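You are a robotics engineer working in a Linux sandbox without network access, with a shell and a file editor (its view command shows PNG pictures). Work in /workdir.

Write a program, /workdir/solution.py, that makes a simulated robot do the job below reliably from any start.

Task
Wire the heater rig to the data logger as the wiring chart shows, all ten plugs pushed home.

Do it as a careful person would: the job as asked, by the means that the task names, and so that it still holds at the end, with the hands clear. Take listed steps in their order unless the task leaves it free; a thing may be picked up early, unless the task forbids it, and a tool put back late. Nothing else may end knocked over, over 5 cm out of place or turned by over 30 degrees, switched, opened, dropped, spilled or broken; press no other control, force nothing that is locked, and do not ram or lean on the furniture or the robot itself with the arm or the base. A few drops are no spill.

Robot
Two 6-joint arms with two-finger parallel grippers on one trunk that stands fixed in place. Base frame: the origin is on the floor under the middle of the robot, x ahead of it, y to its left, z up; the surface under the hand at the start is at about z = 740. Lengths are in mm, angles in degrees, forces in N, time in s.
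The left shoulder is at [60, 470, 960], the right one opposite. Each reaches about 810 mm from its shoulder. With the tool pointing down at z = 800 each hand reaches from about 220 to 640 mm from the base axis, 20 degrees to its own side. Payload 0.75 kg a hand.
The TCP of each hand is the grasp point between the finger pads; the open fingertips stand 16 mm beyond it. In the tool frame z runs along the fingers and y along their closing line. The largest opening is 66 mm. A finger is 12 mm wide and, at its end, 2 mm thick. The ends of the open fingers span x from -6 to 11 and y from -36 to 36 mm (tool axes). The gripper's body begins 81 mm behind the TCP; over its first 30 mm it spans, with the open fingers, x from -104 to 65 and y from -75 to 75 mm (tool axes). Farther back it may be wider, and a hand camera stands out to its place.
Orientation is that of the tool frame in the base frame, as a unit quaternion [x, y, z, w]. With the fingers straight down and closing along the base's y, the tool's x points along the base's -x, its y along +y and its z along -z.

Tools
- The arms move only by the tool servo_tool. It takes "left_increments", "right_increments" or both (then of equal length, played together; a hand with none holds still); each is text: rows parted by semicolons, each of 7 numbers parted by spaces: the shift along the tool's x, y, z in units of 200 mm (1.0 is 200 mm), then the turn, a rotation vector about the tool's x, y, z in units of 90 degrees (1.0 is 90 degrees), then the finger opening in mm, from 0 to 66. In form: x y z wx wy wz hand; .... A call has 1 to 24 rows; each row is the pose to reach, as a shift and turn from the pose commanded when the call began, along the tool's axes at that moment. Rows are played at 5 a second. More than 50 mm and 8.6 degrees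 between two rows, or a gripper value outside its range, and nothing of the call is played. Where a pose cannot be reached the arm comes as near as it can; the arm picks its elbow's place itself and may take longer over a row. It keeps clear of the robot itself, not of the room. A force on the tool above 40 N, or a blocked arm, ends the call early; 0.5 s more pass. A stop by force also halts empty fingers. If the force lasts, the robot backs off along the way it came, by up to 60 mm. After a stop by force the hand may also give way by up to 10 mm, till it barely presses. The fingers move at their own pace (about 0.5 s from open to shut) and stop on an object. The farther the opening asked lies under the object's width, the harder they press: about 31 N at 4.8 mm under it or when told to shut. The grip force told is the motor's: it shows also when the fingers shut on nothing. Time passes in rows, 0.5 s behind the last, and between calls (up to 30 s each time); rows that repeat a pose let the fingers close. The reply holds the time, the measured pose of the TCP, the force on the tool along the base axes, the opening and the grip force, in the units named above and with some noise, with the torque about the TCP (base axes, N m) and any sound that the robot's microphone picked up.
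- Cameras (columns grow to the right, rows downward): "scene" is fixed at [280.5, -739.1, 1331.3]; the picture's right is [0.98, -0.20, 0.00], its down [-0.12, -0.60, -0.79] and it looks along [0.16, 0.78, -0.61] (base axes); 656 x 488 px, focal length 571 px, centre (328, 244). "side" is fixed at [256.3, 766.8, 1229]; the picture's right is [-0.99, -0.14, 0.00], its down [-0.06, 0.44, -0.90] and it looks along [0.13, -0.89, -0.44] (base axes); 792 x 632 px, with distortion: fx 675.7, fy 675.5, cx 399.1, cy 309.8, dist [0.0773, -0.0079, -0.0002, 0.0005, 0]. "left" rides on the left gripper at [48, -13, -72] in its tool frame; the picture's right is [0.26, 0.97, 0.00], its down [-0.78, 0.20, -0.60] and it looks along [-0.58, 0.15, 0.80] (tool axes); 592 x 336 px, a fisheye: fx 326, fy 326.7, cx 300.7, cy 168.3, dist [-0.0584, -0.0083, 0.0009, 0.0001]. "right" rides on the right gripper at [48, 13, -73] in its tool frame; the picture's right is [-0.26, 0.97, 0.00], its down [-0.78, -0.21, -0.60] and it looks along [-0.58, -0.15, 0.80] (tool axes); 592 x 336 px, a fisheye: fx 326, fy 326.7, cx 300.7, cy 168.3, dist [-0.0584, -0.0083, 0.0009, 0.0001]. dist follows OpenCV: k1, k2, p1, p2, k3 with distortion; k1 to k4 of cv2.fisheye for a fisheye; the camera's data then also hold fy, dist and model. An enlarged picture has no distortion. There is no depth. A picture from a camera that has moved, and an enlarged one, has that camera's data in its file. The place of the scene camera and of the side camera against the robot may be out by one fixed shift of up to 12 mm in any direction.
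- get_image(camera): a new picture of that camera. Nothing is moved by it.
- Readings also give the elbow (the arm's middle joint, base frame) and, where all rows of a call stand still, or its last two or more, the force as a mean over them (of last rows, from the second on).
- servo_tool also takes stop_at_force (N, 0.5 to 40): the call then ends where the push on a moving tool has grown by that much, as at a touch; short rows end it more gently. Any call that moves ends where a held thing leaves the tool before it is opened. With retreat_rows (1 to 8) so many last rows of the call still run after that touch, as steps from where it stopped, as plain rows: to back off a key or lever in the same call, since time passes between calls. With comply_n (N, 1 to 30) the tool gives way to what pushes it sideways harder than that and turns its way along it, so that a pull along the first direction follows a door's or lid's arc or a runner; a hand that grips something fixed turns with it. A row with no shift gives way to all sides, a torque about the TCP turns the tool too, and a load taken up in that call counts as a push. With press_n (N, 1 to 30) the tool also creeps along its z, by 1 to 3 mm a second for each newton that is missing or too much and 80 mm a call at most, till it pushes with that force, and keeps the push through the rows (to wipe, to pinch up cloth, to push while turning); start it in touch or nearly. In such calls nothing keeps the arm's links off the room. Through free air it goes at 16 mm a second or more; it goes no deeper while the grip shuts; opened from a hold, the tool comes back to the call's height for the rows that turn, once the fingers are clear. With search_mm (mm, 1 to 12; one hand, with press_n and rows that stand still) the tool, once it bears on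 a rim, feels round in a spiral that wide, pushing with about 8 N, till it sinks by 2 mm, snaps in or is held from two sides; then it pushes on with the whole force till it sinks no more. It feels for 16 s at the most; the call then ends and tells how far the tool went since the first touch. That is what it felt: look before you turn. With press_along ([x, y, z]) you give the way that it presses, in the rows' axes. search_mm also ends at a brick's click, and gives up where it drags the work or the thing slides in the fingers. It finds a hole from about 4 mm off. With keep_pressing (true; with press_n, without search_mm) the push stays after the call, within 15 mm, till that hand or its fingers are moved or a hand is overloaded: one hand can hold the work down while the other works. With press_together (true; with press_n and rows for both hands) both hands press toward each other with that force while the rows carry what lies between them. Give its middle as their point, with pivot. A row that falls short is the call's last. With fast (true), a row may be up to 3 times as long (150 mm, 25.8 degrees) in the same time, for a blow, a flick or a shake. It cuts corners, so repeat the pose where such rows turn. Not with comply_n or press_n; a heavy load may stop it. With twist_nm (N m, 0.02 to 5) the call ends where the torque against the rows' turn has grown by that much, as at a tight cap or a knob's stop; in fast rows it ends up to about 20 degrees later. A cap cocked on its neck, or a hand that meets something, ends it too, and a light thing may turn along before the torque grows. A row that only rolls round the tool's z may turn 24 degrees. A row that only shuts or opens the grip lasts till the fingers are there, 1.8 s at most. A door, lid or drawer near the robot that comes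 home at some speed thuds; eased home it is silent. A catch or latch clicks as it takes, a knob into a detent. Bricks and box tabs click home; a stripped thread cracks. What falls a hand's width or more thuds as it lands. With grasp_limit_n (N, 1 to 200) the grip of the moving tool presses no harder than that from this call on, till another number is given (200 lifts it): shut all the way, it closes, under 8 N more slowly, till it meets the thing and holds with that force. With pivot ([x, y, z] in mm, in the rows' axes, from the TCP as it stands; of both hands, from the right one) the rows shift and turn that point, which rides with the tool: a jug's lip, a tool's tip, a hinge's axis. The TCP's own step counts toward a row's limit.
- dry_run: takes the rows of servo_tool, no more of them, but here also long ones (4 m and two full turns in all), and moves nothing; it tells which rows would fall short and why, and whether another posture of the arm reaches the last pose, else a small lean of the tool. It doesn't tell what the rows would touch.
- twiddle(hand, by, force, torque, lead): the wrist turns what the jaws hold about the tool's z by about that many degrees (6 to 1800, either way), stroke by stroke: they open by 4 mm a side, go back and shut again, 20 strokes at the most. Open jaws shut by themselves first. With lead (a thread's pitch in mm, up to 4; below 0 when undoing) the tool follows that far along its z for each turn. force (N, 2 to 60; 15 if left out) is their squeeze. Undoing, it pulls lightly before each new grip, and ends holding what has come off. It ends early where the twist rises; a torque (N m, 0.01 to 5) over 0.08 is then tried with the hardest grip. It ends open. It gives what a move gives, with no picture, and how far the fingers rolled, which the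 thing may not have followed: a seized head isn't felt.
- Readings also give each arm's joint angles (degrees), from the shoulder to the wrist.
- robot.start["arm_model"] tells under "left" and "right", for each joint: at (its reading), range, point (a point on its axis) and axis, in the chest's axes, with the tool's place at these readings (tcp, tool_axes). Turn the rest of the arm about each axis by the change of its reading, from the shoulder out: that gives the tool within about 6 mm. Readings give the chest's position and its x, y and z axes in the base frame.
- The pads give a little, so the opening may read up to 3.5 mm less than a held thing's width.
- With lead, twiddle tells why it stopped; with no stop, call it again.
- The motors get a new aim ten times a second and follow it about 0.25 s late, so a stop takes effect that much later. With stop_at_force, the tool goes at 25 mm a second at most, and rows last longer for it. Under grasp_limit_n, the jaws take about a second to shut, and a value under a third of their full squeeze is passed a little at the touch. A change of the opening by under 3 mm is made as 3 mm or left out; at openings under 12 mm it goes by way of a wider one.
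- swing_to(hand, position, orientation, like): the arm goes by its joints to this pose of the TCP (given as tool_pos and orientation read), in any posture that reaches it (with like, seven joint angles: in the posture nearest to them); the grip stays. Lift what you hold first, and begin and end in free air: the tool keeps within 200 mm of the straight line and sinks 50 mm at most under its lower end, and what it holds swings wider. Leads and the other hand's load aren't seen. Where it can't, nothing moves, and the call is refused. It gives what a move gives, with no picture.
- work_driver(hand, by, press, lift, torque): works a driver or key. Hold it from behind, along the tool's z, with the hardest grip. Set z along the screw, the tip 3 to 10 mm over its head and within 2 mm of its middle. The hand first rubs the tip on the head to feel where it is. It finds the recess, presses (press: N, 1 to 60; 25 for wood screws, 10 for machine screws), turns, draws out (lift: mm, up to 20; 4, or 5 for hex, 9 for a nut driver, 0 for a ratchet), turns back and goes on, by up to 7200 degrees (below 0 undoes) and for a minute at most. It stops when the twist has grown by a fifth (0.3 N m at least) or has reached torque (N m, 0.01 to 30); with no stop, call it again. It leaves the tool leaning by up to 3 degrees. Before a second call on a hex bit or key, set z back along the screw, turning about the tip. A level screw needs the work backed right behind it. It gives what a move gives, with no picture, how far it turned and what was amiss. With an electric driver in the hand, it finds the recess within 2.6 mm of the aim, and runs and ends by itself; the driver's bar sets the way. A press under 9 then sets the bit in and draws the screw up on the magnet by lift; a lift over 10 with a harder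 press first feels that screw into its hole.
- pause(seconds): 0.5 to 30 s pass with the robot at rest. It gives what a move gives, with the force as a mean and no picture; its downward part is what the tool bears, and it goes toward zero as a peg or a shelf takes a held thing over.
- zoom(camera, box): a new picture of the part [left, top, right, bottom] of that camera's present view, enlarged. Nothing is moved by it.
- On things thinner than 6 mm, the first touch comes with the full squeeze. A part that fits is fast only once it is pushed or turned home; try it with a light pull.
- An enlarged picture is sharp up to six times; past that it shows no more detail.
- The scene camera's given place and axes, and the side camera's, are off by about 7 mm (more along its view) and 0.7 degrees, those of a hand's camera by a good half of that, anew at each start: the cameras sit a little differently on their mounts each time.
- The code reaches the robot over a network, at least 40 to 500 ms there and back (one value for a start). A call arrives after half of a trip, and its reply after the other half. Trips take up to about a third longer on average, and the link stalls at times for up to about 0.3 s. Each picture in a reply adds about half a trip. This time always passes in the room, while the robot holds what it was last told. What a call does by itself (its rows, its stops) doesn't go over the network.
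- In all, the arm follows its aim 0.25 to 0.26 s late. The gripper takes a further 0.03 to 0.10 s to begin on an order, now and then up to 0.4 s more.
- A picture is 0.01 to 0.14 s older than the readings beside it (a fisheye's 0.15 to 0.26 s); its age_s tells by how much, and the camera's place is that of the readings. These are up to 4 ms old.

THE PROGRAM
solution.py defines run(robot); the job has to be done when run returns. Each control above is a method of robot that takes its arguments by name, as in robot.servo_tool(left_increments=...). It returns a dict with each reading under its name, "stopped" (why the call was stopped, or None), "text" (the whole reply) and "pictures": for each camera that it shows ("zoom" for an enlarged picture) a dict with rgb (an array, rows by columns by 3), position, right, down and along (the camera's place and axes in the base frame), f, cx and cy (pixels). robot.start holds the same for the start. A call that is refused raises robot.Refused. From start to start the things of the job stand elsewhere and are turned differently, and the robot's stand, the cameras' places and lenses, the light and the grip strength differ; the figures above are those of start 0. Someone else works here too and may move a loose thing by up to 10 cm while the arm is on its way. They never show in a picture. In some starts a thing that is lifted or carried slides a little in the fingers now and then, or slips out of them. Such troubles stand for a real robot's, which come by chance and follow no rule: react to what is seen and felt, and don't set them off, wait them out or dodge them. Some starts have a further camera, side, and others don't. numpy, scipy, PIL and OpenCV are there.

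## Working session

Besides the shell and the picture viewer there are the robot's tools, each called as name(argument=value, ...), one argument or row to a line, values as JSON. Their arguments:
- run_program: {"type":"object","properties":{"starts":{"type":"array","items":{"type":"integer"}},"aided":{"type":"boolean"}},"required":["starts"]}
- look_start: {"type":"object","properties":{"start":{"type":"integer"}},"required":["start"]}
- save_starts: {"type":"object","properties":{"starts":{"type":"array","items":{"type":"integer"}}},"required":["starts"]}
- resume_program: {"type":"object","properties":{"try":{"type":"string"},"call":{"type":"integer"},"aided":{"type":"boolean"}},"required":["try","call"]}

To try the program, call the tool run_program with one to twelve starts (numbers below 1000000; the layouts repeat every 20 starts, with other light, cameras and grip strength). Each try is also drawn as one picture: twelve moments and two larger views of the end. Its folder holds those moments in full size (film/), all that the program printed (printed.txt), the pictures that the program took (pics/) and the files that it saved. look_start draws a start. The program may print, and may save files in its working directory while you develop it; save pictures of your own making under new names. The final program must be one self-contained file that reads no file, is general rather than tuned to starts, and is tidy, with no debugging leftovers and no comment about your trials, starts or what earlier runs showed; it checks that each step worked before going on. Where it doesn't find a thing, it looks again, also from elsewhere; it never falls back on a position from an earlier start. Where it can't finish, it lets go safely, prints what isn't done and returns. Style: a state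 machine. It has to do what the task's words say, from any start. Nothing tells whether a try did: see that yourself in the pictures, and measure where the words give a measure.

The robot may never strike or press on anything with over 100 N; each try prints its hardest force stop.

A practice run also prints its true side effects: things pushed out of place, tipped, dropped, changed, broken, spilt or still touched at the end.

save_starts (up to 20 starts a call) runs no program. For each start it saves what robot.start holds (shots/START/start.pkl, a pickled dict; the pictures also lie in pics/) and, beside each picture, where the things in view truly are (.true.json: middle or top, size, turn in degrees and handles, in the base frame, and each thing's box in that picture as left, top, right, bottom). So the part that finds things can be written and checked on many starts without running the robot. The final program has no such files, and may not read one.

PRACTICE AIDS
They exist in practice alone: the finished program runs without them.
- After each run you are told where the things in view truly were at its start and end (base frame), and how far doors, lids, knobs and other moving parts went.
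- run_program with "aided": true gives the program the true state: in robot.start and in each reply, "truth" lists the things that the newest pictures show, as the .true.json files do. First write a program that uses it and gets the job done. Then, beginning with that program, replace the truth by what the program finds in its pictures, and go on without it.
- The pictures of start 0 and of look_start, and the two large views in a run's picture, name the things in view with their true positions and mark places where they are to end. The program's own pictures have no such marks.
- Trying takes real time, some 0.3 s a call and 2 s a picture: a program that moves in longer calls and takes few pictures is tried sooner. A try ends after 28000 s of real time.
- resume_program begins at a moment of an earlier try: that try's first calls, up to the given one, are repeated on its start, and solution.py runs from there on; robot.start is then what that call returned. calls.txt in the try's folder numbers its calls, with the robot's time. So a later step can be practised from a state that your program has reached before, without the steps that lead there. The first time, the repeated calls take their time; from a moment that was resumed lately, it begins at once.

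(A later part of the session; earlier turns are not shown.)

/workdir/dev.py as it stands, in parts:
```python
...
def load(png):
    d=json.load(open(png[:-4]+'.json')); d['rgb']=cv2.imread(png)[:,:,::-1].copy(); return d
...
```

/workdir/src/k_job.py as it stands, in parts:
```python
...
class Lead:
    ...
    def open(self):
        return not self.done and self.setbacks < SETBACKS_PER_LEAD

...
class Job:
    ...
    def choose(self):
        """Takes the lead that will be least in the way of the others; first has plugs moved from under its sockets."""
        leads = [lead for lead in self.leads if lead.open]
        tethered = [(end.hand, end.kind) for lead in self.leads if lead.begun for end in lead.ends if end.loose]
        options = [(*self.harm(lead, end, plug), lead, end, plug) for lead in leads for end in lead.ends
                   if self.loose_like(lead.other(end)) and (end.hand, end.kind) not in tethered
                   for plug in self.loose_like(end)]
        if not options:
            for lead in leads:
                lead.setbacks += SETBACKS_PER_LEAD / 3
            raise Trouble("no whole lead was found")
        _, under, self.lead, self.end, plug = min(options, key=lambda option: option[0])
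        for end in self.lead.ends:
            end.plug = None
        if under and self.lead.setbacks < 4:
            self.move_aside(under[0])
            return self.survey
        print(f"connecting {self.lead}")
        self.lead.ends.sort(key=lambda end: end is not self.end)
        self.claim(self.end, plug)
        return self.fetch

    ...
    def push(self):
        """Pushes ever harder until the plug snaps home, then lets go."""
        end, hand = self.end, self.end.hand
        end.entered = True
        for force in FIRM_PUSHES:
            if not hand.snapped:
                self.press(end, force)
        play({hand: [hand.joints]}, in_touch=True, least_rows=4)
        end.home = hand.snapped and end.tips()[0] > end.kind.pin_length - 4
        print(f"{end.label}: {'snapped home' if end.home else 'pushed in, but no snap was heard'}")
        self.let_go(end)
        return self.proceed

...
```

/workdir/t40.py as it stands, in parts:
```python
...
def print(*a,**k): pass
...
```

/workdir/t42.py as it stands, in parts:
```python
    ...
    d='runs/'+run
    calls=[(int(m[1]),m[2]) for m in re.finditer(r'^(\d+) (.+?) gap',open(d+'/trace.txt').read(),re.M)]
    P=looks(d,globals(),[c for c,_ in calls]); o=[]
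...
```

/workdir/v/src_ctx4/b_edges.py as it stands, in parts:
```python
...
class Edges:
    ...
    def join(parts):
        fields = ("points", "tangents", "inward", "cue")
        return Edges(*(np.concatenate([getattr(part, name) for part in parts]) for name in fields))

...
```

run_program(
  starts=[41,43,44,45,47,49,53,55,58,59,62,66],
)

```text
start 41: the program ran to its end; ended at 503 s after 421 calls; force stops 0; side effects: wr lead2 b is still touched; wr lead4 is still touched; picture: runs/014_start41/film.png
truly, at the start (base frame, mm): thermocouple lead middle [268.0, -32.0, 742.0]; thermocouple plug middle [265.0, 218.0, 746.0], turned 1.0 degrees; thermocouple plug middle [271.0, -281.0, 746.0], turned -179.0 degrees; thermocouple lead middle [332.0, -119.0, 743.0]; thermocouple plug middle [322.0, 130.0, 746.0], turned 0.0 degrees; thermocouple plug middle [376.0, -363.0, 746.0], turned -164.0 degrees; thermocouple lead middle [368.0, -16.0, 742.0]; thermocouple plug middle [382.0, 232.0, 746.0], turned -3.0 degrees; thermocouple plug middle [403.0, -258.0, 746.0], turned -157.0 degrees; heater lead middle [349.0, -209.0, 743.0]; heater plug middle [385.0, 30.0, 746.0], turned 3.0 degrees; heater plug middle [305.0, -451.0, 746.0], turned 171.0 degrees; fan lead middle [461.0, 6.0, 742.0]; fan plug middle [480.0, 255.0, 746.0], turned -4.0 degrees; fan plug middle [444.0, -243.0, 746.0], turned 176.0 degrees; wiring chart middle [696.0, -136.0, 906.0], turned -91.0 degrees
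truly, at the end (base frame, mm): thermocouple lead middle [268.0, -32.0, 742.0]; thermocouple plug middle [265.0, 218.0, 746.0], turned 1.0 degrees; thermocouple plug middle [271.0, -281.0, 746.0], turned -179.0 degrees; thermocouple lead middle [322.0, -118.0, 743.0]; thermocouple plug middle [322.0, 130.0, 746.0], turned 0.0 degrees; thermocouple plug middle [375.0, -360.0, 746.0], turned -164.0 degrees; thermocouple lead middle [348.0, 3.0, 748.0]; thermocouple plug middle [472.0, 160.0, 776.0], turned -90.0 degrees; thermocouple plug middle [421.0, -143.0, 754.0], turned -85.0 degrees; heater lead middle [335.0, -206.0, 744.0]; heater plug middle [376.0, 37.0, 746.0], turned -21.0 degrees; heater plug middle [305.0, -451.0, 746.0], turned 171.0 degrees; fan lead middle [410.0, -118.0, 769.0]; fan plug middle [472.0, -20.0, 776.0], turned -90.0 degrees; fan plug middle [473.0, -265.0, 776.0], turned -90.0 degrees; wiring chart middle [696.0, -136.0, 906.0], turned -91.0 degrees
home 3 setbacks 62 real s 1035

start 43: the program ran to its end; ended at 723 s after 469 calls; force stops 0; side effects: none; picture: runs/014_start43/film.png
truly, at the start (base frame, mm): thermocouple lead middle [328.0, 15.0, 742.0]; thermocouple plug middle [320.0, 264.0, 746.0], turned 2.0 degrees; thermocouple plug middle [337.0, -234.0, 746.0], turned -178.0 degrees; thermocouple lead middle [413.0, -148.0, 742.0]; thermocouple plug middle [373.0, 98.0, 746.0], turned 12.0 degrees; thermocouple plug middle [454.0, -394.0, 746.0], turned -171.0 degrees; thermocouple lead middle [456.0, -28.0, 742.0]; thermocouple plug middle [435.0, 220.0, 746.0], turned 7.0 degrees; thermocouple plug middle [473.0, -277.0, 746.0], turned -176.0 degrees; heater lead middle [470.0, -131.0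, 743.0]; heater plug middle [406.0, 107.0, 746.0], turned 21.0 degrees; heater plug middle [509.0, -376.0, 746.0], turned -172.0 degrees; fan lead middle [498.0, 59.0, 742.0]; fan plug middle [492.0, 309.0, 746.0], turned 2.0 degrees; fan plug middle [507.0, -191.0, 746.0], turned -178.0 degrees
truly, at the end (base frame, mm): thermocouple lead middle [396.0, 20.0, 756.0]; thermocouple plug middle [522.0, 120.0, 776.0], turned -90.0 degrees; thermocouple plug middle [522.0, -80.0, 776.0], turned -90.0 degrees; thermocouple lead middle [433.0, 27.0, 753.0]; thermocouple plug middle [522.0, 210.0, 776.0], turned -90.0 degrees; thermocouple plug middle [522.0, -125.0, 776.0], turned -89.0 degrees; thermocouple lead middle [423.0, -5.0, 755.0]; thermocouple plug middle [522.0, 165.0, 776.0], turned -90.0 degrees; thermocouple plug middle [522.0, -170.0, 776.0], turned -90.0 degrees; heater lead middle [428.0, -85.0, 754.0]; heater plug middle [521.0, 75.0, 776.0], turned -90.0 degrees; heater plug middle [521.0, -260.0, 776.0], turned -90.0 degrees; fan lead middle [418.0, -65.0, 755.0]; fan plug middle [523.0, 30.0, 776.0], turned -91.0 degrees; fan plug middle [523.0, -215.0, 776.0], turned -90.0 degrees; antistatic foam pad middle [370.0, -720.0, 810.0]
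home 10 setbacks 0 real s 1123

start 44: the program ran to its end; ended at 692 s after 464 calls; force stops 0; side effects: none; picture: runs/014_start44/film.png
truly, at the start (base frame, mm): thermocouple lead middle [324.0, 25.0, 742.0]; thermocouple plug middle [319.0, 275.0, 746.0], turned 1.0 degrees; thermocouple plug middle [328.0, -224.0, 746.0], turned -179.0 degrees; thermocouple lead middle [356.0, -104.0, 742.0]; thermocouple plug middle [373.0, 145.0, 746.0], turned -4.0 degrees; thermocouple plug middle [340.0, -353.0, 746.0], turned 176.0 degrees; thermocouple lead middle [419.0, 21.0, 742.0]; thermocouple plug middle [428.0, 269.0, 746.0], turned -10.0 degrees; thermocouple plug middle [414.0, -228.0, 746.0], turned 178.0 degrees; heater lead middle [440.0, -73.0, 742.0]; heater plug middle [438.0, 175.0, 746.0], turned 4.0 degrees; heater plug middle [443.0, -321.0, 746.0], turned -179.0 degrees; fan lead middle [493.0, -62.0, 742.0]; fan plug middle [509.0, 187.0, 746.0], turned -3.0 degrees; fan plug middle [479.0, -312.0, 746.0], turned 177.0 degrees; wiring chart middle [760.0, -78.0, 906.0], turned -91.0 degrees
truly, at the end (base frame, mm): thermocouple lead middle [396.0, 20.0, 756.0]; thermocouple plug middle [522.0, 120.0, 776.0], turned -90.0 degrees; thermocouple plug middle [522.0, -81.0, 776.0], turned -89.0 degrees; thermocouple lead middle [422.0, 43.0, 755.0]; thermocouple plug middle [522.0, 210.0, 776.0], turned -90.0 degrees; thermocouple plug middle [522.0, -125.0, 776.0], turned -89.0 degrees; thermocouple lead middle [422.0, -4.0, 754.0]; thermocouple plug middle [522.0, 165.0, 776.0], turned -91.0 degrees; thermocouple plug middle [522.0, -170.0, 776.0], turned -89.0 degrees; heater lead middle [469.0, -86.0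, 765.0]; heater plug middle [521.0, 75.0, 776.0], turned -89.0 degrees; heater plug middle [520.0, -259.0, 776.0], turned -92.0 degrees; fan lead middle [424.0, -82.0, 756.0]; fan plug middle [522.0, 30.0, 776.0], turned -91.0 degrees; fan plug middle [523.0, -215.0, 776.0], turned -90.0 degrees; antistatic foam pad middle [370.0, -720.0, 810.0]
home 10 setbacks 0 real s 1163

start 45: the program ran to its end; ended at 852 s after 483 calls; force stops 0; side effects: none; picture: runs/014_start45/film.png
truly, at the start (base frame, mm): thermocouple lead middle [324.0, 63.0, 742.0]; thermocouple plug middle [329.0, 312.0, 746.0], turned -1.0 degrees; thermocouple plug middle [319.0, -187.0, 746.0], turned 179.0 degrees; thermocouple lead middle [357.0, -64.0, 742.0]; thermocouple plug middle [364.0, 185.0, 746.0], turned -1.0 degrees; thermocouple plug middle [353.0, -313.0, 746.0], turned 179.0 degrees; thermocouple lead middle [390.0, 21.0, 742.0]; thermocouple plug middle [382.0, 270.0, 746.0], turned 2.0 degrees; thermocouple plug middle [395.0, -228.0, 746.0], turned -178.0 degrees; heater lead middle [512.0, -109.0, 742.0]; heater plug middle [484.0, 137.0, 746.0], turned 6.0 degrees; heater plug middle [540.0, -355.0, 746.0], turned -174.0 degrees; fan lead middle [487.0, 16.0, 742.0]; fan plug middle [464.0, 265.0, 746.0], turned 5.0 degrees; fan plug middle [511.0, -233.0, 746.0], turned -175.0 degrees
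truly, at the end (base frame, mm): thermocouple lead middle [396.0, 20.0, 756.0]; thermocouple plug middle [522.0, 120.0, 776.0], turned -90.0 degrees; thermocouple plug middle [522.0, -80.0, 776.0], turned -89.0 degrees; thermocouple lead middle [421.0, 44.0, 757.0]; thermocouple plug middle [522.0, 210.0, 776.0], turned -91.0 degrees; thermocouple plug middle [522.0, -125.0, 776.0], turned -90.0 degrees; thermocouple lead middle [424.0, -10.0, 755.0]; thermocouple plug middle [522.0, 165.0, 776.0], turned -90.0 degrees; thermocouple plug middle [522.0, -170.0, 776.0], turned -90.0 degrees; heater lead middle [433.0, -103.0, 752.0]; heater plug middle [521.0, 75.0, 776.0], turned -90.0 degrees; heater plug middle [520.0, -261.0, 776.0], turned -88.0 degrees; fan lead middle [414.0, -71.0, 753.0]; fan plug middle [523.0, 30.0, 776.0], turned -90.0 degrees; fan plug middle [523.0, -215.0, 776.0], turned -90.0 degrees; antistatic foam pad middle [370.0, -720.0, 810.0]
home 10 setbacks 0 real s 1176

start 47: the program ran to its end; ended at 862 s after 542 calls; force stops 0; side effects: none; picture: runs/014_start47/film.png
truly, at the start (base frame, mm): thermocouple lead middle [227.0, 49.0, 742.0]; thermocouple plug middle [227.0, 298.0, 746.0], turned 0.0 degrees; thermocouple plug middle [226.0, -201.0, 746.0], turned 180.0 degrees; thermocouple lead middle [248.0, -26.0, 742.0]; thermocouple plug middle [260.0, 222.0, 746.0], turned -3.0 degrees; thermocouple plug middle [237.0, -276.0, 746.0], turned 176.0 degrees; thermocouple lead middle [307.0, 79.0, 742.0]; thermocouple plug middle [312.0, 329.0, 746.0], turned -1.0 degrees; thermocouple plug middle [300.0, -170.0, 746.0], turned 179.0 degrees; heater lead middle [368.0, -111.0, 743.0]; heater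 plug middle [389.0, 135.0, 747.0], turned -4.0 degrees; heater plug middle [346.0, -358.0, 746.0], turned 175.0 degrees; fan lead middle [388.0, 2.0, 742.0]; fan plug middle [377.0, 252.0, 746.0], turned 3.0 degrees; fan plug middle [402.0, -247.0, 746.0], turned -177.0 degrees; wiring chart middle [652.0, -124.0, 906.0], turned -89.0 degrees
truly, at the end (base frame, mm): thermocouple lead middle [227.0, 49.0, 742.0]; thermocouple plug middle [227.0, 298.0, 746.0], turned 0.0 degrees; thermocouple plug middle [226.0, -201.0, 746.0], turned 180.0 degrees; thermocouple lead middle [248.0, -26.0, 742.0]; thermocouple plug middle [260.0, 222.0, 746.0], turned -3.0 degrees; thermocouple plug middle [237.0, -276.0, 746.0], turned 176.0 degrees; thermocouple lead middle [322.0, -5.0, 755.0]; thermocouple plug middle [422.0, 165.0, 776.0], turned -91.0 degrees; thermocouple plug middle [422.0, -170.0, 776.0], turned -90.0 degrees; heater lead middle [335.0, -106.0, 752.0]; heater plug middle [421.0, 75.0, 776.0], turned -90.0 degrees; heater plug middle [421.0, -260.0, 776.0], turned -90.0 degrees; fan lead middle [337.0, -64.0, 756.0]; fan plug middle [423.0, 30.0, 776.0], turned -91.0 degrees; fan plug middle [423.0, -215.0, 776.0], turned -90.0 degrees; wiring chart middle [652.0, -124.0, 906.0], turned -89.0 degrees
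home 6 setbacks 62 real s 978

start 49: the program ran to its end; ended at 1074 s after 592 calls; force stops 0; side effects: none; picture: runs/014_start49/film.png
truly, at the start (base frame, mm): thermocouple lead middle [279.0, 6.0, 742.0]; thermocouple plug middle [286.0, 255.0, 746.0], turned -1.0 degrees; thermocouple plug middle [273.0, -243.0, 746.0], turned 178.0 degrees; thermocouple lead middle [317.0, -113.0, 742.0]; thermocouple plug middle [322.0, 136.0, 746.0], turned -1.0 degrees; thermocouple plug middle [315.0, -363.0, 746.0], turned 179.0 degrees; thermocouple lead middle [343.0, 33.0, 742.0]; thermocouple plug middle [342.0, 283.0, 746.0], turned 0.0 degrees; thermocouple plug middle [342.0, -216.0, 746.0], turned -180.0 degrees; heater lead middle [440.0, -129.0, 742.0]; heater plug middle [453.0, 118.0, 746.0], turned -3.0 degrees; heater plug middle [431.0, -377.0, 746.0], turned 177.0 degrees; fan lead middle [468.0, 77.0, 742.0]; fan plug middle [485.0, 326.0, 746.0], turned -4.0 degrees; fan plug middle [454.0, -173.0, 746.0], turned 177.0 degrees; wiring chart middle [703.0, 17.0, 906.0], turned -93.0 degrees
truly, at the end (base frame, mm): thermocouple lead middle [346.0, 19.0, 756.0]; thermocouple plug middle [472.0, 120.0, 776.0], turned -90.0 degrees; thermocouple plug middle [472.0, -80.0, 776.0], turned -89.0 degrees; thermocouple lead middle [371.0, 45.0, 755.0]; thermocouple plug middle [472.0, 210.0, 776.0], turned -91.0 degrees; thermocouple plug middle [472.0, -125.0, 776.0], turned -90.0 degrees; thermocouple lead middle [372.0, -3.0, 755.0]; thermocouple plug middle [472.0, 165.0, 776.0], turned -90.0 degrees; thermocouple plug middle [472.0, -170.0, 776.0], turned -90.0 degrees; heater lead middle [436.0, -133.0, 742.0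]; heater plug middle [378.0, 82.0, 746.0], turned 52.0 degrees; heater plug middle [431.0, -377.0, 746.0], turned 177.0 degrees; fan lead middle [414.0, -55.0, 753.0]; fan plug middle [473.0, 30.0, 776.0], turned -90.0 degrees; fan plug middle [473.0, -215.0, 776.0], turned -90.0 degrees; antistatic foam pad middle [320.0, -720.0, 810.0]
home 8 setbacks 32 real s 1289

start 53: the program ran to its end; ended at 808 s after 618 calls; force stops 0; side effects: none; picture: runs/014_start53/film.png
truly, at the start (base frame, mm): thermocouple lead middle [248.0, -23.0, 742.0]; thermocouple plug middle [255.0, 227.0, 746.0], turned -2.0 degrees; thermocouple plug middle [240.0, -272.0, 746.0], turned 178.0 degrees; thermocouple lead middle [358.0, -177.0, 743.0]; thermocouple plug middle [396.0, 69.0, 747.0], turned -11.0 degrees; thermocouple plug middle [331.0, -424.0, 746.0], turned 173.0 degrees; thermocouple lead middle [342.0, -83.0, 743.0]; thermocouple plug middle [327.0, 163.0, 746.0], turned 8.0 degrees; thermocouple plug middle [361.0, -328.0, 746.0], turned 179.0 degrees; heater lead middle [397.0, -207.0, 744.0]; heater plug middle [341.0, 34.0, 749.0], turned 13.0 degrees; heater plug middle [452.0, -449.0, 746.0], turned -167.0 degrees; fan lead middle [379.0, -64.0, 743.0]; fan plug middle [374.0, 184.0, 746.0], turned 1.0 degrees; fan plug middle [397.0, -310.0, 746.0], turned -167.0 degrees; wiring chart middle [655.0, -105.0, 906.0], turned -88.0 degrees
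truly, at the end (base frame, mm): thermocouple lead middle [248.0, -23.0, 742.0]; thermocouple plug middle [255.0, 227.0, 746.0], turned -2.0 degrees; thermocouple plug middle [240.0, -272.0, 746.0], turned 178.0 degrees; thermocouple lead middle [344.0, -64.0, 755.0]; thermocouple plug middle [422.0, 115.0, 776.0], turned -90.0 degrees; thermocouple plug middle [422.0, -220.0, 776.0], turned -89.0 degrees; thermocouple lead middle [337.0, -44.0, 756.0]; thermocouple plug middle [422.0, 70.0, 776.0], turned -90.0 degrees; thermocouple plug middle [422.0, -130.0, 776.0], turned -89.0 degrees; heater lead middle [326.0, -151.0, 756.0]; heater plug middle [421.0, 25.0, 776.0], turned -90.0 degrees; heater plug middle [421.0, -310.0, 777.0], turned -90.0 degrees; fan lead middle [356.0, -97.0, 753.0]; fan plug middle [423.0, -20.0, 776.0], turned -90.0 degrees; fan plug middle [422.0, -265.0, 776.0], turned -90.0 degrees
home 8 setbacks 62 real s 1122

start 55: the program ran to its end; ended at 836 s after 542 calls; force stops 1, the hardest at 63 N; side effects: none; picture: runs/014_start55/film.png
truly, at the start (base frame, mm): thermocouple lead middle [245.0, 61.0, 742.0]; thermocouple plug middle [261.0, 310.0, 746.0], turned -4.0 degrees; thermocouple plug middle [228.0, -188.0, 746.0], turned 176.0 degrees; thermocouple lead middle [252.0, -158.0, 742.0]; thermocouple plug middle [264.0, 90.0, 746.0], turned -3.0 degrees; thermocouple plug middle [241.0, -408.0, 746.0], turned 177.0 degrees; thermocouple lead middle [389.0, 102.0, 742.0]; thermocouple plug middle [389.0, 350.0, 746.0], turned 1.0 degrees; thermocouple plug middle [421.0, -144.0, 746.0], turned -167.0 degrees; heater lead middle [362.0, -108.0, 743.0]; heater plug middle [427.0, 119.0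, 746.0], turned -13.0 degrees; heater plug middle [333.0, -348.0, 746.0], turned 171.0 degrees; fan lead middle [379.0, -23.0, 744.0]; fan plug middle [405.0, 218.0, 746.0], turned -13.0 degrees; fan plug middle [385.0, -258.0, 747.0], turned -160.0 degrees; wiring chart middle [656.0, -95.0, 906.0], turned -91.0 degrees
truly, at the end (base frame, mm): thermocouple lead middle [245.0, 61.0, 742.0]; thermocouple plug middle [261.0, 310.0, 746.0], turned -4.0 degrees; thermocouple plug middle [228.0, -188.0, 746.0], turned 176.0 degrees; thermocouple lead middle [247.0, -126.0, 744.0]; thermocouple plug middle [266.0, 111.0, 747.0], turned -20.0 degrees; thermocouple plug middle [243.0, -371.0, 746.0], turned 176.0 degrees; thermocouple lead middle [331.0, 53.0, 753.0]; thermocouple plug middle [422.0, 210.0, 776.0], turned -90.0 degrees; thermocouple plug middle [422.0, -125.0, 776.0], turned -89.0 degrees; heater lead middle [332.0, -106.0, 754.0]; heater plug middle [421.0, 75.0, 776.0], turned -90.0 degrees; heater plug middle [420.0, -260.0, 776.0], turned -89.0 degrees; fan lead middle [326.0, -71.0, 756.0]; fan plug middle [423.0, 30.0, 776.0], turned -90.0 degrees; fan plug middle [423.0, -215.0, 776.0], turned -90.0 degrees; antistatic foam pad middle [270.0, -720.0, 810.0]
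home 6 setbacks 62 real s 1081

start 58: the program ran to its end; ended at 878 s after 511 calls; force stops 0; side effects: none; picture: runs/014_start58/film.png
truly, at the start (base frame, mm): thermocouple lead middle [289.0, 63.0, 742.0]; thermocouple plug middle [306.0, 312.0, 746.0], turned -4.0 degrees; thermocouple plug middle [272.0, -186.0, 746.0], turned 176.0 degrees; thermocouple lead middle [441.0, -160.0, 743.0]; thermocouple plug middle [447.0, 89.0, 746.0], turned 3.0 degrees; thermocouple plug middle [435.0, -409.0, 746.0], turned 179.0 degrees; thermocouple lead middle [428.0, 100.0, 744.0]; thermocouple plug middle [408.0, 344.0, 746.0], turned 8.0 degrees; thermocouple plug middle [463.0, -140.0, 749.0], turned -176.0 degrees; heater lead middle [390.0, -130.0, 742.0]; heater plug middle [400.0, 118.0, 746.0], turned -1.0 degrees; heater plug middle [379.0, -377.0, 746.0], turned 178.0 degrees; fan lead middle [428.0, 29.0, 744.0]; fan plug middle [400.0, 275.0, 746.0], turned 1.0 degrees; fan plug middle [457.0, -216.0, 747.0], turned -171.0 degrees; wiring chart middle [705.0, 19.0, 906.0], turned -87.0 degrees
truly, at the end (base frame, mm): thermocouple lead middle [371.0, -2.0, 759.0]; thermocouple plug middle [472.0, 165.0, 776.0], turned -90.0 degrees; thermocouple plug middle [472.0, -170.0, 776.0], turned -90.0 degrees; thermocouple lead middle [406.0, -32.0, 757.0]; thermocouple plug middle [472.0, 120.0, 776.0], turned -90.0 degrees; thermocouple plug middle [472.0, -80.0, 776.0], turned -90.0 degrees; thermocouple lead middle [404.0, 54.0, 759.0]; thermocouple plug middle [472.0, 210.0, 776.0], turned -91.0 degrees; thermocouple plug middle [472.0, -125.0, 776.0], turned -90.0 degrees; heater lead middle [374.0, -84.0, 756.0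]; heater plug middle [471.0, 75.0, 776.0], turned -91.0 degrees; heater plug middle [471.0, -260.0, 776.0], turned -90.0 degrees; fan lead middle [406.0, -45.0, 757.0]; fan plug middle [473.0, 30.0, 776.0], turned -89.0 degrees; fan plug middle [473.0, -215.0, 776.0], turned -90.0 degrees; antistatic foam pad middle [320.0, -720.0, 810.0]
home 10 setbacks 1 real s 1370

start 59: the program ran to its end; ended at 675 s after 474 calls; force stops 0; side effects: none; picture: runs/014_start59/film.png
truly, at the start (base frame, mm): thermocouple lead middle [278.0, -3.0, 742.0]; thermocouple plug middle [282.0, 247.0, 746.0], turned -1.0 degrees; thermocouple plug middle [274.0, -252.0, 746.0], turned 179.0 degrees; thermocouple lead middle [325.0, -102.0, 742.0]; thermocouple plug middle [317.0, 147.0, 746.0], turned 2.0 degrees; thermocouple plug middle [334.0, -352.0, 746.0], turned -178.0 degrees; thermocouple lead middle [362.0, 9.0, 742.0]; thermocouple plug middle [405.0, 252.0, 746.0], turned -7.0 degrees; thermocouple plug middle [355.0, -235.0, 746.0], turned -174.0 degrees; heater lead middle [387.0, -184.0, 742.0]; heater plug middle [399.0, 62.0, 746.0], turned -4.0 degrees; heater plug middle [361.0, -429.0, 746.0], turned 175.0 degrees; fan lead middle [442.0, -79.0, 742.0]; fan plug middle [473.0, 164.0, 746.0], turned -20.0 degrees; fan plug middle [466.0, -326.0, 746.0], turned -172.0 degrees
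truly, at the end (base frame, mm): thermocouple lead middle [346.0, -31.0, 756.0]; thermocouple plug middle [472.0, 70.0, 776.0], turned -90.0 degrees; thermocouple plug middle [472.0, -130.0, 776.0], turned -89.0 degrees; thermocouple lead middle [371.0, -52.0, 757.0]; thermocouple plug middle [472.0, 115.0, 776.0], turned -90.0 degrees; thermocouple plug middle [472.0, -220.0, 776.0], turned -89.0 degrees; thermocouple lead middle [372.0, -11.0, 755.0]; thermocouple plug middle [472.0, 160.0, 776.0], turned -90.0 degrees; thermocouple plug middle [472.0, -175.0, 776.0], turned -90.0 degrees; heater lead middle [376.0, -148.0, 752.0]; heater plug middle [470.0, 25.0, 776.0], turned -90.0 degrees; heater plug middle [471.0, -310.0, 776.0], turned -89.0 degrees; fan lead middle [369.0, -163.0, 754.0]; fan plug middle [473.0, -20.0, 776.0], turned -90.0 degrees; fan plug middle [473.0, -265.0, 776.0], turned -89.0 degrees
home 10 setbacks 0 real s 1009

start 62: the program ran to its end; ended at 760 s after 494 calls; force stops 0; side effects: none; picture: runs/014_start62/film.png
truly, at the start (base frame, mm): thermocouple lead middle [377.0, 117.0, 742.0]; thermocouple plug middle [430.0, 361.0, 746.0], turned -12.0 degrees; thermocouple plug middle [323.0, -127.0, 746.0], turned 168.0 degrees; thermocouple lead middle [379.0, -90.0, 743.0]; thermocouple plug middle [404.0, 157.0, 747.0], turned -14.0 degrees; thermocouple plug middle [383.0, -339.0, 746.0], turned -179.0 degrees; thermocouple lead middle [388.0, 30.0, 743.0]; thermocouple plug middle [361.0, 276.0, 746.0], turned 1.0 degrees; thermocouple plug middle [402.0, -217.0, 746.0], turned -178.0 degrees; heater lead middle [481.0, -174.0, 743.0]; heater plug middle [528.0, 68.0, 746.0], turned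 -11.0 degrees; heater plug middle [450.0, -419.0, 746.0], turned 173.0 degrees; fan lead middle [496.0, 28.0, 742.0]; fan plug middle [482.0, 278.0, 746.0], turned 3.0 degrees; fan plug middle [513.0, -221.0, 746.0], turned -177.0 degrees
truly, at the end (base frame, mm): thermocouple lead middle [410.0, 45.0, 757.0]; thermocouple plug middle [522.0, 120.0, 776.0], turned -90.0 degrees; thermocouple plug middle [522.0, -80.0, 776.0], turned -89.0 degrees; thermocouple lead middle [438.0, 28.0, 754.0]; thermocouple plug middle [522.0, 210.0, 776.0], turned -90.0 degrees; thermocouple plug middle [522.0, -125.0, 776.0], turned -89.0 degrees; thermocouple lead middle [424.0, -8.0, 753.0]; thermocouple plug middle [522.0, 165.0, 776.0], turned -90.0 degrees; thermocouple plug middle [522.0, -170.0, 776.0], turned -90.0 degrees; heater lead middle [484.0, -99.0, 768.0]; heater plug middle [521.0, 75.0, 776.0], turned -90.0 degrees; heater plug middle [521.0, -260.0, 776.0], turned -91.0 degrees; fan lead middle [453.0, -45.0, 755.0]; fan plug middle [522.0, 30.0, 776.0], turned -90.0 degrees; fan plug middle [523.0, -215.0, 776.0], turned -90.0 degrees; antistatic foam pad middle [370.0, -720.0, 810.0]
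home 10 setbacks 0 real s 1228

start 66: the program ran to its end; ended at 806 s after 527 calls; force stops 0; side effects: wr lead3 a is still touched; wr lead1 is still touched; picture: runs/014_start66/film.png
truly, at the start (base frame, mm): thermocouple lead middle [349.0, -32.0, 742.0]; thermocouple plug middle [364.0, 217.0, 746.0], turned -3.0 degrees; thermocouple plug middle [334.0, -281.0, 746.0], turned 177.0 degrees; thermocouple lead middle [475.0, -197.0, 743.0]; thermocouple plug middle [518.0, 47.0, 747.0], turned -16.0 degrees; thermocouple plug middle [452.0, -446.0, 746.0], turned 175.0 degrees; thermocouple lead middle [432.0, 27.0, 743.0]; thermocouple plug middle [472.0, 270.0, 746.0], turned -8.0 degrees; thermocouple plug middle [404.0, -217.0, 746.0], turned 178.0 degrees; heater lead middle [414.0, -113.0, 744.0]; heater plug middle [428.0, 132.0, 746.0], turned -13.0 degrees; heater plug middle [413.0, -361.0, 746.0], turned 179.0 degrees; fan lead middle [494.0, -109.0, 742.0]; fan plug middle [492.0, 141.0, 746.0], turned 0.0 degrees; fan plug middle [494.0, -358.0, 746.0], turned -180.0 degrees
truly, at the end (base frame, mm): thermocouple lead middle [349.0, -32.0, 742.0]; thermocouple plug middle [364.0, 217.0, 746.0], turned -3.0 degrees; thermocouple plug middle [334.0, -281.0, 746.0], turned 177.0 degrees; thermocouple lead middle [420.0, -59.0, 766.0]; thermocouple plug middle [522.0, 70.0, 776.0], turned -89.0 degrees; thermocouple plug middle [522.0, -130.0, 776.0], turned -89.0 degrees; thermocouple lead middle [439.0, -43.0, 766.0]; thermocouple plug middle [522.0, 115.0, 776.0], turned -90.0 degrees; thermocouple plug middle [522.0, -220.0, 776.0], turned -91.0 degrees; heater lead middle [445.0, -160.0, 750.0];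 heater plug middle [423.0, 69.0, 785.0], turned -11.0 degrees; heater plug middle [404.0, -378.0, 746.0], turned 140.0 degrees; fan lead middle [437.0, -160.0, 754.0]; fan plug middle [523.0, -20.0, 776.0], turned -90.0 degrees; fan plug middle [523.0, -265.0, 776.0], turned -89.0 degrees; wiring chart middle [766.0, -106.0, 906.0], turned -91.0 degrees
home 6 setbacks 62 real s 1664
```

```bash
cd /workdir && cat > tr.py <<'E'
"""short view of a trace: tr.py RUN [from to]"""
import sys,re
d=sys.argv[1] if sys.argv[1].startswith('runs') else 'runs/'+sys.argv[1]
L=open(d+'/trace.txt').read().split('\n')
if len(sys.argv)>2:
    a,b=int(sys.argv[2]),int(sys.argv[3])
    for l in L:
        m=re.match(r'(\d+) ',l)
        if m and a<=int(m[1])<=b and '== ' not in l: print(re.sub(r'\s+',' ',l).replace('np.float64','')[:170])
else:
    out=[]; last=None; n=0
    for l in L:
        t=None
        if 'snapped home' in l or 'no snap' in l: t=re.sub(r': snapped home|,','',l).strip()
        elif re.match(r'\d+ (\w+: |connecting|not conn|all ten)',l) or 'Trace' in l or 'Error' in l: t=re.sub(r'\s+',' ',l)[:100].replace('connecting','>')
        if t:
            k=t.split(' ',1)[-1][:40]
            if k==last: n+=1; continue
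            if n: out[-1]+=f' x{n+1}'
            out.append(t); last=k; n=0
    if n: out[-1]+=f' x{n+1}'
    print(d[5:],' | '.join(out))
E
for s in 41 47 49 53 55 58 66; do python3 tr.py 014_start$s | cut -c1-1500; echo; done
```

```text
014_start41 46 > FAN to TACHO | 86 TACHO | 109 FAN | 121 > BASE to CH 2 | 166 BASE | 193 CH 2: pushed in but no snap was heard x3 | 237 push: row 1 steps farther than a row can; nothing moved | 239 recover: row 1 steps farther than a row can; nothing moved x60 | 358 not connected: BASE to CH 2, FIN to CH 3, AIR to CH 1, HEATER to 24 V | 359 finish: row 1 steps farther than a row can; nothing moved

014_start47 60 > FAN to TACHO | 103 TACHO | 124 FAN | 156 > HEATER to 24 V | 196 HEATER | 217 24 V | 227 > FIN to CH 3 | 271 CH 3 | 292 FIN | 316 > BASE to CH 2 | 326 fetch: the fingers closed to 0.0 mm on the yellow plug x2 | 364 fetch: row 1 steps farther than a row can; nothing moved | 366 recover: row 1 steps farther than a row can; nothing moved x58 | 481 not connected: CH 2 to BASE, AIR to CH 1 | 482 finish: row 1 steps farther than a row can; nothing moved

014_start49 46 > FAN to TACHO | 93 TACHO | 114 FAN | 124 > HEATER to 24 V | 126 fetch: there is no free spot for the red plug x16 | 210 > FIN to CH 3 | 258 CH 3 | 281 FIN | 293 > BASE to CH 2 | 342 BASE | 367 CH 2 | 377 > AIR to CH 1 | 419 CH 1 | 440 AIR | 468 > HEATER to 24 V | 470 fetch: there is no free spot for the red plug x8 | 532 > HEATER to 24 V | 534 fetch: there is no free spot for the red plug x8 | 590 not connected: HEATER to 24 V

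014_start53 44 > FIN to CH 3 | 98 FIN | 119 CH 3 | 131 > AIR to CH 1 | 181 AIR | 202 CH 1 | 214 > FAN to TACHO | 264 TACHO | 285 FAN | 299 > HEATER to 24 V | 344 HEATER | 367 24 V | 377 > BASE to CH 2 | 387 fetch: the fingers closed to 0.0 mm on the yellow plug x3 | 443 fetch: row 1 steps farther than a row can; nothing moved | 445 recover: row 1 steps farther than a row can; nothing moved x57 | 558 not connected: CH 2 to BASE | 559 finish: row 1 steps farther than a row can; nothing moved

014_start55 46 > FAN to TACHO | 92 TACHO | 113 FAN | 131 > BASE to CH 2 | 198 CH 2 | 221 BASE | 233 > HEATER to 24 V | 272 HEATER | 293 24 V | 305 > FIN to CH 3 | 333 fetch: the fingers closed to 0.0 mm on the yellow plug | 340 fetch: row 1 steps farther than a row can; nothing moved | 354 fetch: the fingers closed to 0.0 mm on the yellow plug | 373 fetch: stopped in row 6 (right hand): the force on the tool passed its limit at 63 N (the readin | 387 fetch: the fingers closed to 0.0 mm on the yellow plug x2 | 423 fetch: row 1 steps farther than a row can; nothing moved | 424 recover: row 1 steps farther than a row can; nothing moved x54 | 478 not connected: FIN to CH 3, AIR to CH 1 | 485 finish: row 1 steps farther than a row can; nothing moved

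014_start58 42 > BASE to CH 2 | 55 fetch: the right hand has no clear way to [ 393. -142. 781.] | 131 CH 2 | 158 BASE | 172 > AIR to CH 1 | 223 AIR | 248 CH 1 | 260 > FAN to TACHO | 304 TACHO | 325 FAN | 337 > HEATER to 24 V | 377 HEATER | 398 24 V | 408 > FIN to CH 3 | 451 CH 3 | 478 FIN: pushed in but no snap was heard | 509 all ten plugs are home

014_start66 42 > AIR to CH 1 | 105 AIR | 126 CH 1 | 136 > FAN to TACHO | 182 FAN | 205 TACHO | 215 > FIN to CH 3 | 269 CH 3 | 290 FIN | 300 > HEATER to 24 V | 328 carry: the left hand cannot reach [419. 50. 814.] x7 | 384 carry: the left hand cannot reach [420. 45. 814.] x2 | 404 carry: the left hand cannot reach [419. 45. 814.] x2 | 423 give_up: the left hand has no clear way to [420. 57. 802.] x50 | 527 not connected: BASE to CH 2, HEATER to 24 V | 527 finish: the left hand has no clear way to [420. 57. 802.]
```

```bash
cd /workdir && cat > lg.py <<'E'
import pickle,sys,numpy as np
s,l=pickle.load(open(f'/workdir/runs/{sys.argv[1]}/log.pkl','rb'))
for i in range(int(sys.argv[2])-1,min(len(l),int(sys.argv[3]))):
    n,k,r=l[i]
    if n=='servo_tool':
      for a in k:
        if 'increments' not in a: continue
        h=a.split('_')[0]; R=np.array([[float(x) for x in q.split()] for q in k[a].split(';')])
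        print(i+1,h[0],len(R),np.round(R[-1,:3]*200).astype(int),np.round(R[-1,3:6]*90).astype(int),r[h+'_tool_pos'],np.round(r[h+'_wrist_force']).astype(int),r[h+'_finger_gap'],np.round(np.delete(r[h+'_joint angles'],2)).astype(int),(r['stopped'] or '')[:40])
E
python3 tr.py 014_start47 316 366; python3 lg.py 014_start47 317 366
```

```text
316 loose [('y', 269, 215, 747, 87, 1.43), ('y', 237, 292, 745, 90, 1.39)]
316 loose [('y', 238, -281, 746, -95, 1.4), ('y', 234, -205, 749, -92, 0.93)]
316 connecting BASE to CH 2
318 grip 0.0 [21, 25, 0, 0, 5.5, 1.4, True, False] roll 0 [ 239.3 -279.5 748.3] [-94.9 0.7 -0.6]
321 near 0.95 [ 0.1 0.9 -1.3 0.4 -0.7 -0.1]
322 ! right hand out of reach, approached as far as the arm can: row 3 (row 3: the arm would meet the robot's body; short by 5.0 mm and 0.0 degrees)
323 ! right hand out of reach, approached as far as the arm can: row 2 (row 2: the arm would meet the robot's body; short by 5.0 mm and 1.0 degrees)
324 ! right hand out of reach, approached as far as the arm can: row 1 (row 1: the arm would meet the robot's body; short by 4.0 mm and 1.0 degrees)
325 ! right hand out of reach, approached as far as the arm can: row 1 (row 1: the arm would meet the robot's body; short by 4.0 mm and 0.0 degrees)
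325 down -14.5 [ -0.9 -1.1 -14.5] [-1.3 -1.9 1.8]
326 fetch: the fingers closed to 0.0 mm on the yellow plug
334 grip 1.0 [16, 25, 0, 0, 5.5, 1.4, True, False] roll 0 [ 238.7 -279.8 748.3] [-94.8 1.2 -0.7]
335 ! right hand out of reach, approached as far as the arm can: row 8 (row 8: the arm would meet the robot's body; short by 4.0 mm and 1.0 degrees)
337 near 0.96 [-0.2 1.3 -1.2 0.5 -1.3 -0.1]
339 near 0.97 [ 0.2 0.1 0. 0. 0. -0. ]
340 ! right hand out of reach, approached as far as the arm can: row 2 (row 2: the arm would meet the robot's body; short by 5.0 mm and 0.0 degrees)
341 ! right hand out of reach, approached as far as the arm can: row 1 (row 1: the arm would meet the robot's body; short by 8.0 mm and 0.0 degrees)
342 ! right hand out of reach, approached as far as the arm can: row 1 (row 1: the arm would meet the robot's body; short by 6.0 mm and 1.0 degrees)
343 ! right hand out of reach, approached as far as the arm can: row 1 (row 1: the arm would meet the robot's body; short by 4.0 mm and 0.0 degrees)
343 down -14.6 [ -0.3 -0.8 -14.6] [-1.9 -2.3 1.4]
344 fetch: the fingers closed to 0.0 mm on the yellow plug
352 grip 1.7 [26, 25, 0, 0, 5.5, 1.4, True, False] roll 0 [ 239.1 -280.2 748.3] [-94.8 -0.3 -0.3]
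353 ! right hand out of reach, approached as far as the arm can: row 8 (row 8: the arm would meet the robot's body; short by 8.0 mm and 2.0 degrees)
354 ! right hand out of reach, approached as far as the arm can: row 6 (row 6: the arm would meet the robot's body; short by 3.0 mm and 1.0 degrees)
355 near 0.78 [-0. 0.7 -1.2 0.1 0.2 -0.1]
356 ! right hand out of reach, approached as far as the arm can: row 1 (row 1: the arm would meet the robot's body; short by 5.0 mm and 2.0 degrees)
357 near 0.78 [-0.2 0.3 -0.2 0. -0.1 -0.1]
358 ! right hand out of reach, approached as far as the arm can: row 1 (row 1: the arm would meet the robot's body; short by 6.0 mm and 2.0 degrees)
359 near 0.78 [-0.1 0. -0. -0. 0.1 -0. ]
360 ! right hand out of reach, approached as far as the arm can: row 1 (row 1: the arm would meet the robot's body; short by 6.0 mm and 2.0 degrees)
361 ! right hand out of reach, approached as far as the arm can: row 1 (row 1: the arm would meet the robot's body; short by 6.0 mm and 2.0 degrees)
362 ! right hand out of reach, approached as far as the arm can: row 1 (row 1: the arm would meet the robot's body; short by 6.0 mm and 2.0 degrees)
363 ! right hand out of reach, approached as far as the arm can: row 1 (row 1: the arm would meet the robot's body; short by 6.0 mm and 2.0 degrees)
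364 ! right hand out of reach, approached as far as the arm can: row 1 (row 1: the arm would meet the robot's body; short by 5.0 mm and 1.0 degrees)
364 down -41.3 [ 13.4 -14.7 -41.3] [-0.8 -2.6 1.5]
364 fetch: row 1 steps farther than a row can; nothing moved
366 recover: row 1 steps farther than a row can; nothing moved
317 r 15 [84 -8 52] [-13  28  60] [251.5, -279.4, 935.4] [4 0 0] 65.8 [ 23 -20 142  40  51  95] 
319 r 13 [-62 -10 118] [ -4 -56   7] [233.3, -269.2, 803.8] [-2 -4  0] 35.8 [ 56  19 123 -11  60 165] 
320 r 4 [ 6 -3 22] [1 0 0] [231.9, -266.3, 783.1] [-1  2  2] 35.8 [ 56  23 123 -10  57 165] 
322 r 4 [8 4 9] [-1  0  0] [233.3, -266.5, 774.9] [-2 -2  3] 35.8 [ 56  24 123 -11  55 165] 
323 r 3 [ 2 -2  5] [ 0 -1  0] [233.3, -266.7, 774.4] [-1 -2  2] 35.8 [ 56  24 123 -11  55 165] 
324 r 2 [ 1 -1  5] [ 0 -1  0] [233.4, -266.5, 774.4] [-2 -4  2] 35.8 [ 56  24 123 -11  55 165] 
325 r 5 [ 4 -1 14] [ 0 -1  0] [233.5, -266.4, 774.4] [-1 -2  2] 35.8 [ 56  24 123 -11  55 165] 
326 r 4 [ -4   1 -14] [0 1 0] [232.8, -267.6, 783.5] [-1  0 -4] 0.0 [ 56  23 123 -10  57 165] 
328 l 2 [-2 -2  3] [-1  0 -1] [324.7, 346.9, 975.8] [-3  2 -1] 65.8 [ 28  -7 115  -4  77  56] 
329 r 4 [ -5   1 -15] [0 1 0] [234.5, -266.4, 798.4] [ 0  0 -4] 13.9 [ 56  20 123 -10  59 164] 
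330 r 7 [-16   3 -42] [0 1 0] [237.2, -266.6, 842.6] [-2 -1 -3] 13.9 [ 55  13 122  -9  66 162] 
331 r 7 [-25 -24 -55] [0 0 0] [216.0, -266.1, 903.8] [ 0  0 -4] 13.9 [ 58   4 120  -7  78 163] 
332 r 15 [-51 126 -54] [-11  24 -66] [329.5, -315.0, 974.0] [-6 -2 -1] 66.0 [ 26  -5 113   6  74  60] 
333 r 14 [ 83 -26  43] [-15  26  59] [249.8, -286.1, 941.5] [5 1 1] 66.0 [ 22 -21 141  38  54  98] 
335 r 12 [-59 -24 127] [ -4 -52   1] [219.6, -268.5, 824.1] [-3 -4  0] 36.0 [ 55   9 131  -6  52 156] 
336 r 7 [ 8  9 45] [ -1 -10   4] [228.1, -271.7, 778.5] [-2 -4  2] 36.0 [ 57  22 126 -11  54 166] 
338 r 2 [-1  5  0] [ 1 -2  1] [231.2, -272.3, 778.9] [-3 -4  2] 36.0 [ 56  23 124 -11  56 166] 
340 r 3 [4 1 9] [0 0 0] [231.9, -272.5, 774.6] [-2 -4  3] 36.0 [ 56  24 124 -11  55 166] 
341 r 2 [-2 -2  8] [0 0 0] [232.1, -272.3, 774.6] [-2 -2  2] 36.0 [ 56  24 124 -11  55 166] 
342 r 2 [ 2 -2  4] [0 0 0] [232.2, -272.1, 774.6] [-2 -3  3] 36.0 [ 56  24 124 -11  55 166] 
343 r 5 [ 4  0 15] [0 0 0] [232.4, -272.0, 774.5] [-2 -2  1] 36.0 [ 56  24 124 -11  55 166] 
344 r 4 [ -5   2 -14] [0 0 0] [232.2, -274.3, 784.9] [-2  0 -4] 0.0 [ 56  22 124 -11  58 166] 
346 l 2 [ 2  3 -7] [1 0 0] [324.9, 345.9, 982.4] [ 4 -3 -1] 65.8 [ 28  -8 115  -4  77  57] 
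347 r 4 [ -1   5 -20] [0 1 0] [238.5, -268.2, 803.3] [-1  0 -5] 13.9 [ 56  20 122 -11  61 165] 
348 r 7 [-13   8 -49] [-1  1  0] [247.7, -261.0, 851.9] [-1 -1 -3] 13.9 [ 55  14 118 -11  70 163] 
349 r 7 [-29 -16 -58] [-1  0  1] [232.3, -262.3, 916.0] [ 0  0 -4] 13.9 [ 58   5 116 -10  81 164] 
350 r 15 [-42 119 -25] [ -4  30 -66] [336.5, -311.6, 964.2] [-6 -2 -1] 66.0 [ 24   0 110   9  77  59] 
351 r 14 [ 85 -49  37] [-15  24  58] [239.1, -296.3, 946.7] [5 2 1] 66.0 [ 19 -22 141  38  60  98] 
353 r 13 [-23 -27 150] [-11 -44  -7] [205.7, -245.6, 850.7] [-2 -4  1] 36.0 [ 58  -1 136  -1  45 150] 
354 r 11 [-14  18  90] [ -4 -23   8] [219.0, -251.3, 801.3] [-2 -4  1] 36.0 [ 60  13 131 -12  47 166] 
356 r 7 [-4  1 35] [  3 -13   2] [219.8, -250.5, 800.8] [-2 -5  1] 36.0 [ 61  14 130 -12  47 166] 
358 r 7 [ 0 -3 34] [  4 -13   1] [219.9, -250.2, 800.9] [-1 -4  1] 36.0 [ 61  14 130 -12  47 166] 
360 r 7 [ 4 -6 32] [  4 -13   0] [219.9, -249.9, 801.1] [-2 -3  2] 36.0 [ 61  14 130 -12  47 166] 
361 r 9 [ 14 -14  42] [  4 -12   0] [220.0, -249.8, 801.1] [-1 -3  1] 36.0 [ 61  14 130 -12  47 166] 
362 r 9 [ 17 -17  40] [  4 -12  -2] [220.1, -249.6, 801.1] [-1 -4  1] 36.0 [ 61  14 130 -12  47 166] 
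363 r 9 [ 19 -20  38] [  3 -12  -3] [220.1, -249.5, 801.1] [-1 -1  2] 36.0 [ 61  14 130 -12  47 166] 
364 r 13 [ 31 -27  47] [  2 -12  -3] [220.1, -249.4, 801.2] [-1 -3  2] 36.0 [ 61  14 130 -12  47 166] 
366 l 2 [-1 -3  8] [-1  1  0] [323.5, 345.0, 976.8] [-4  0 -1] 65.8 [ 28  -7 115  -3  77  56] 
```

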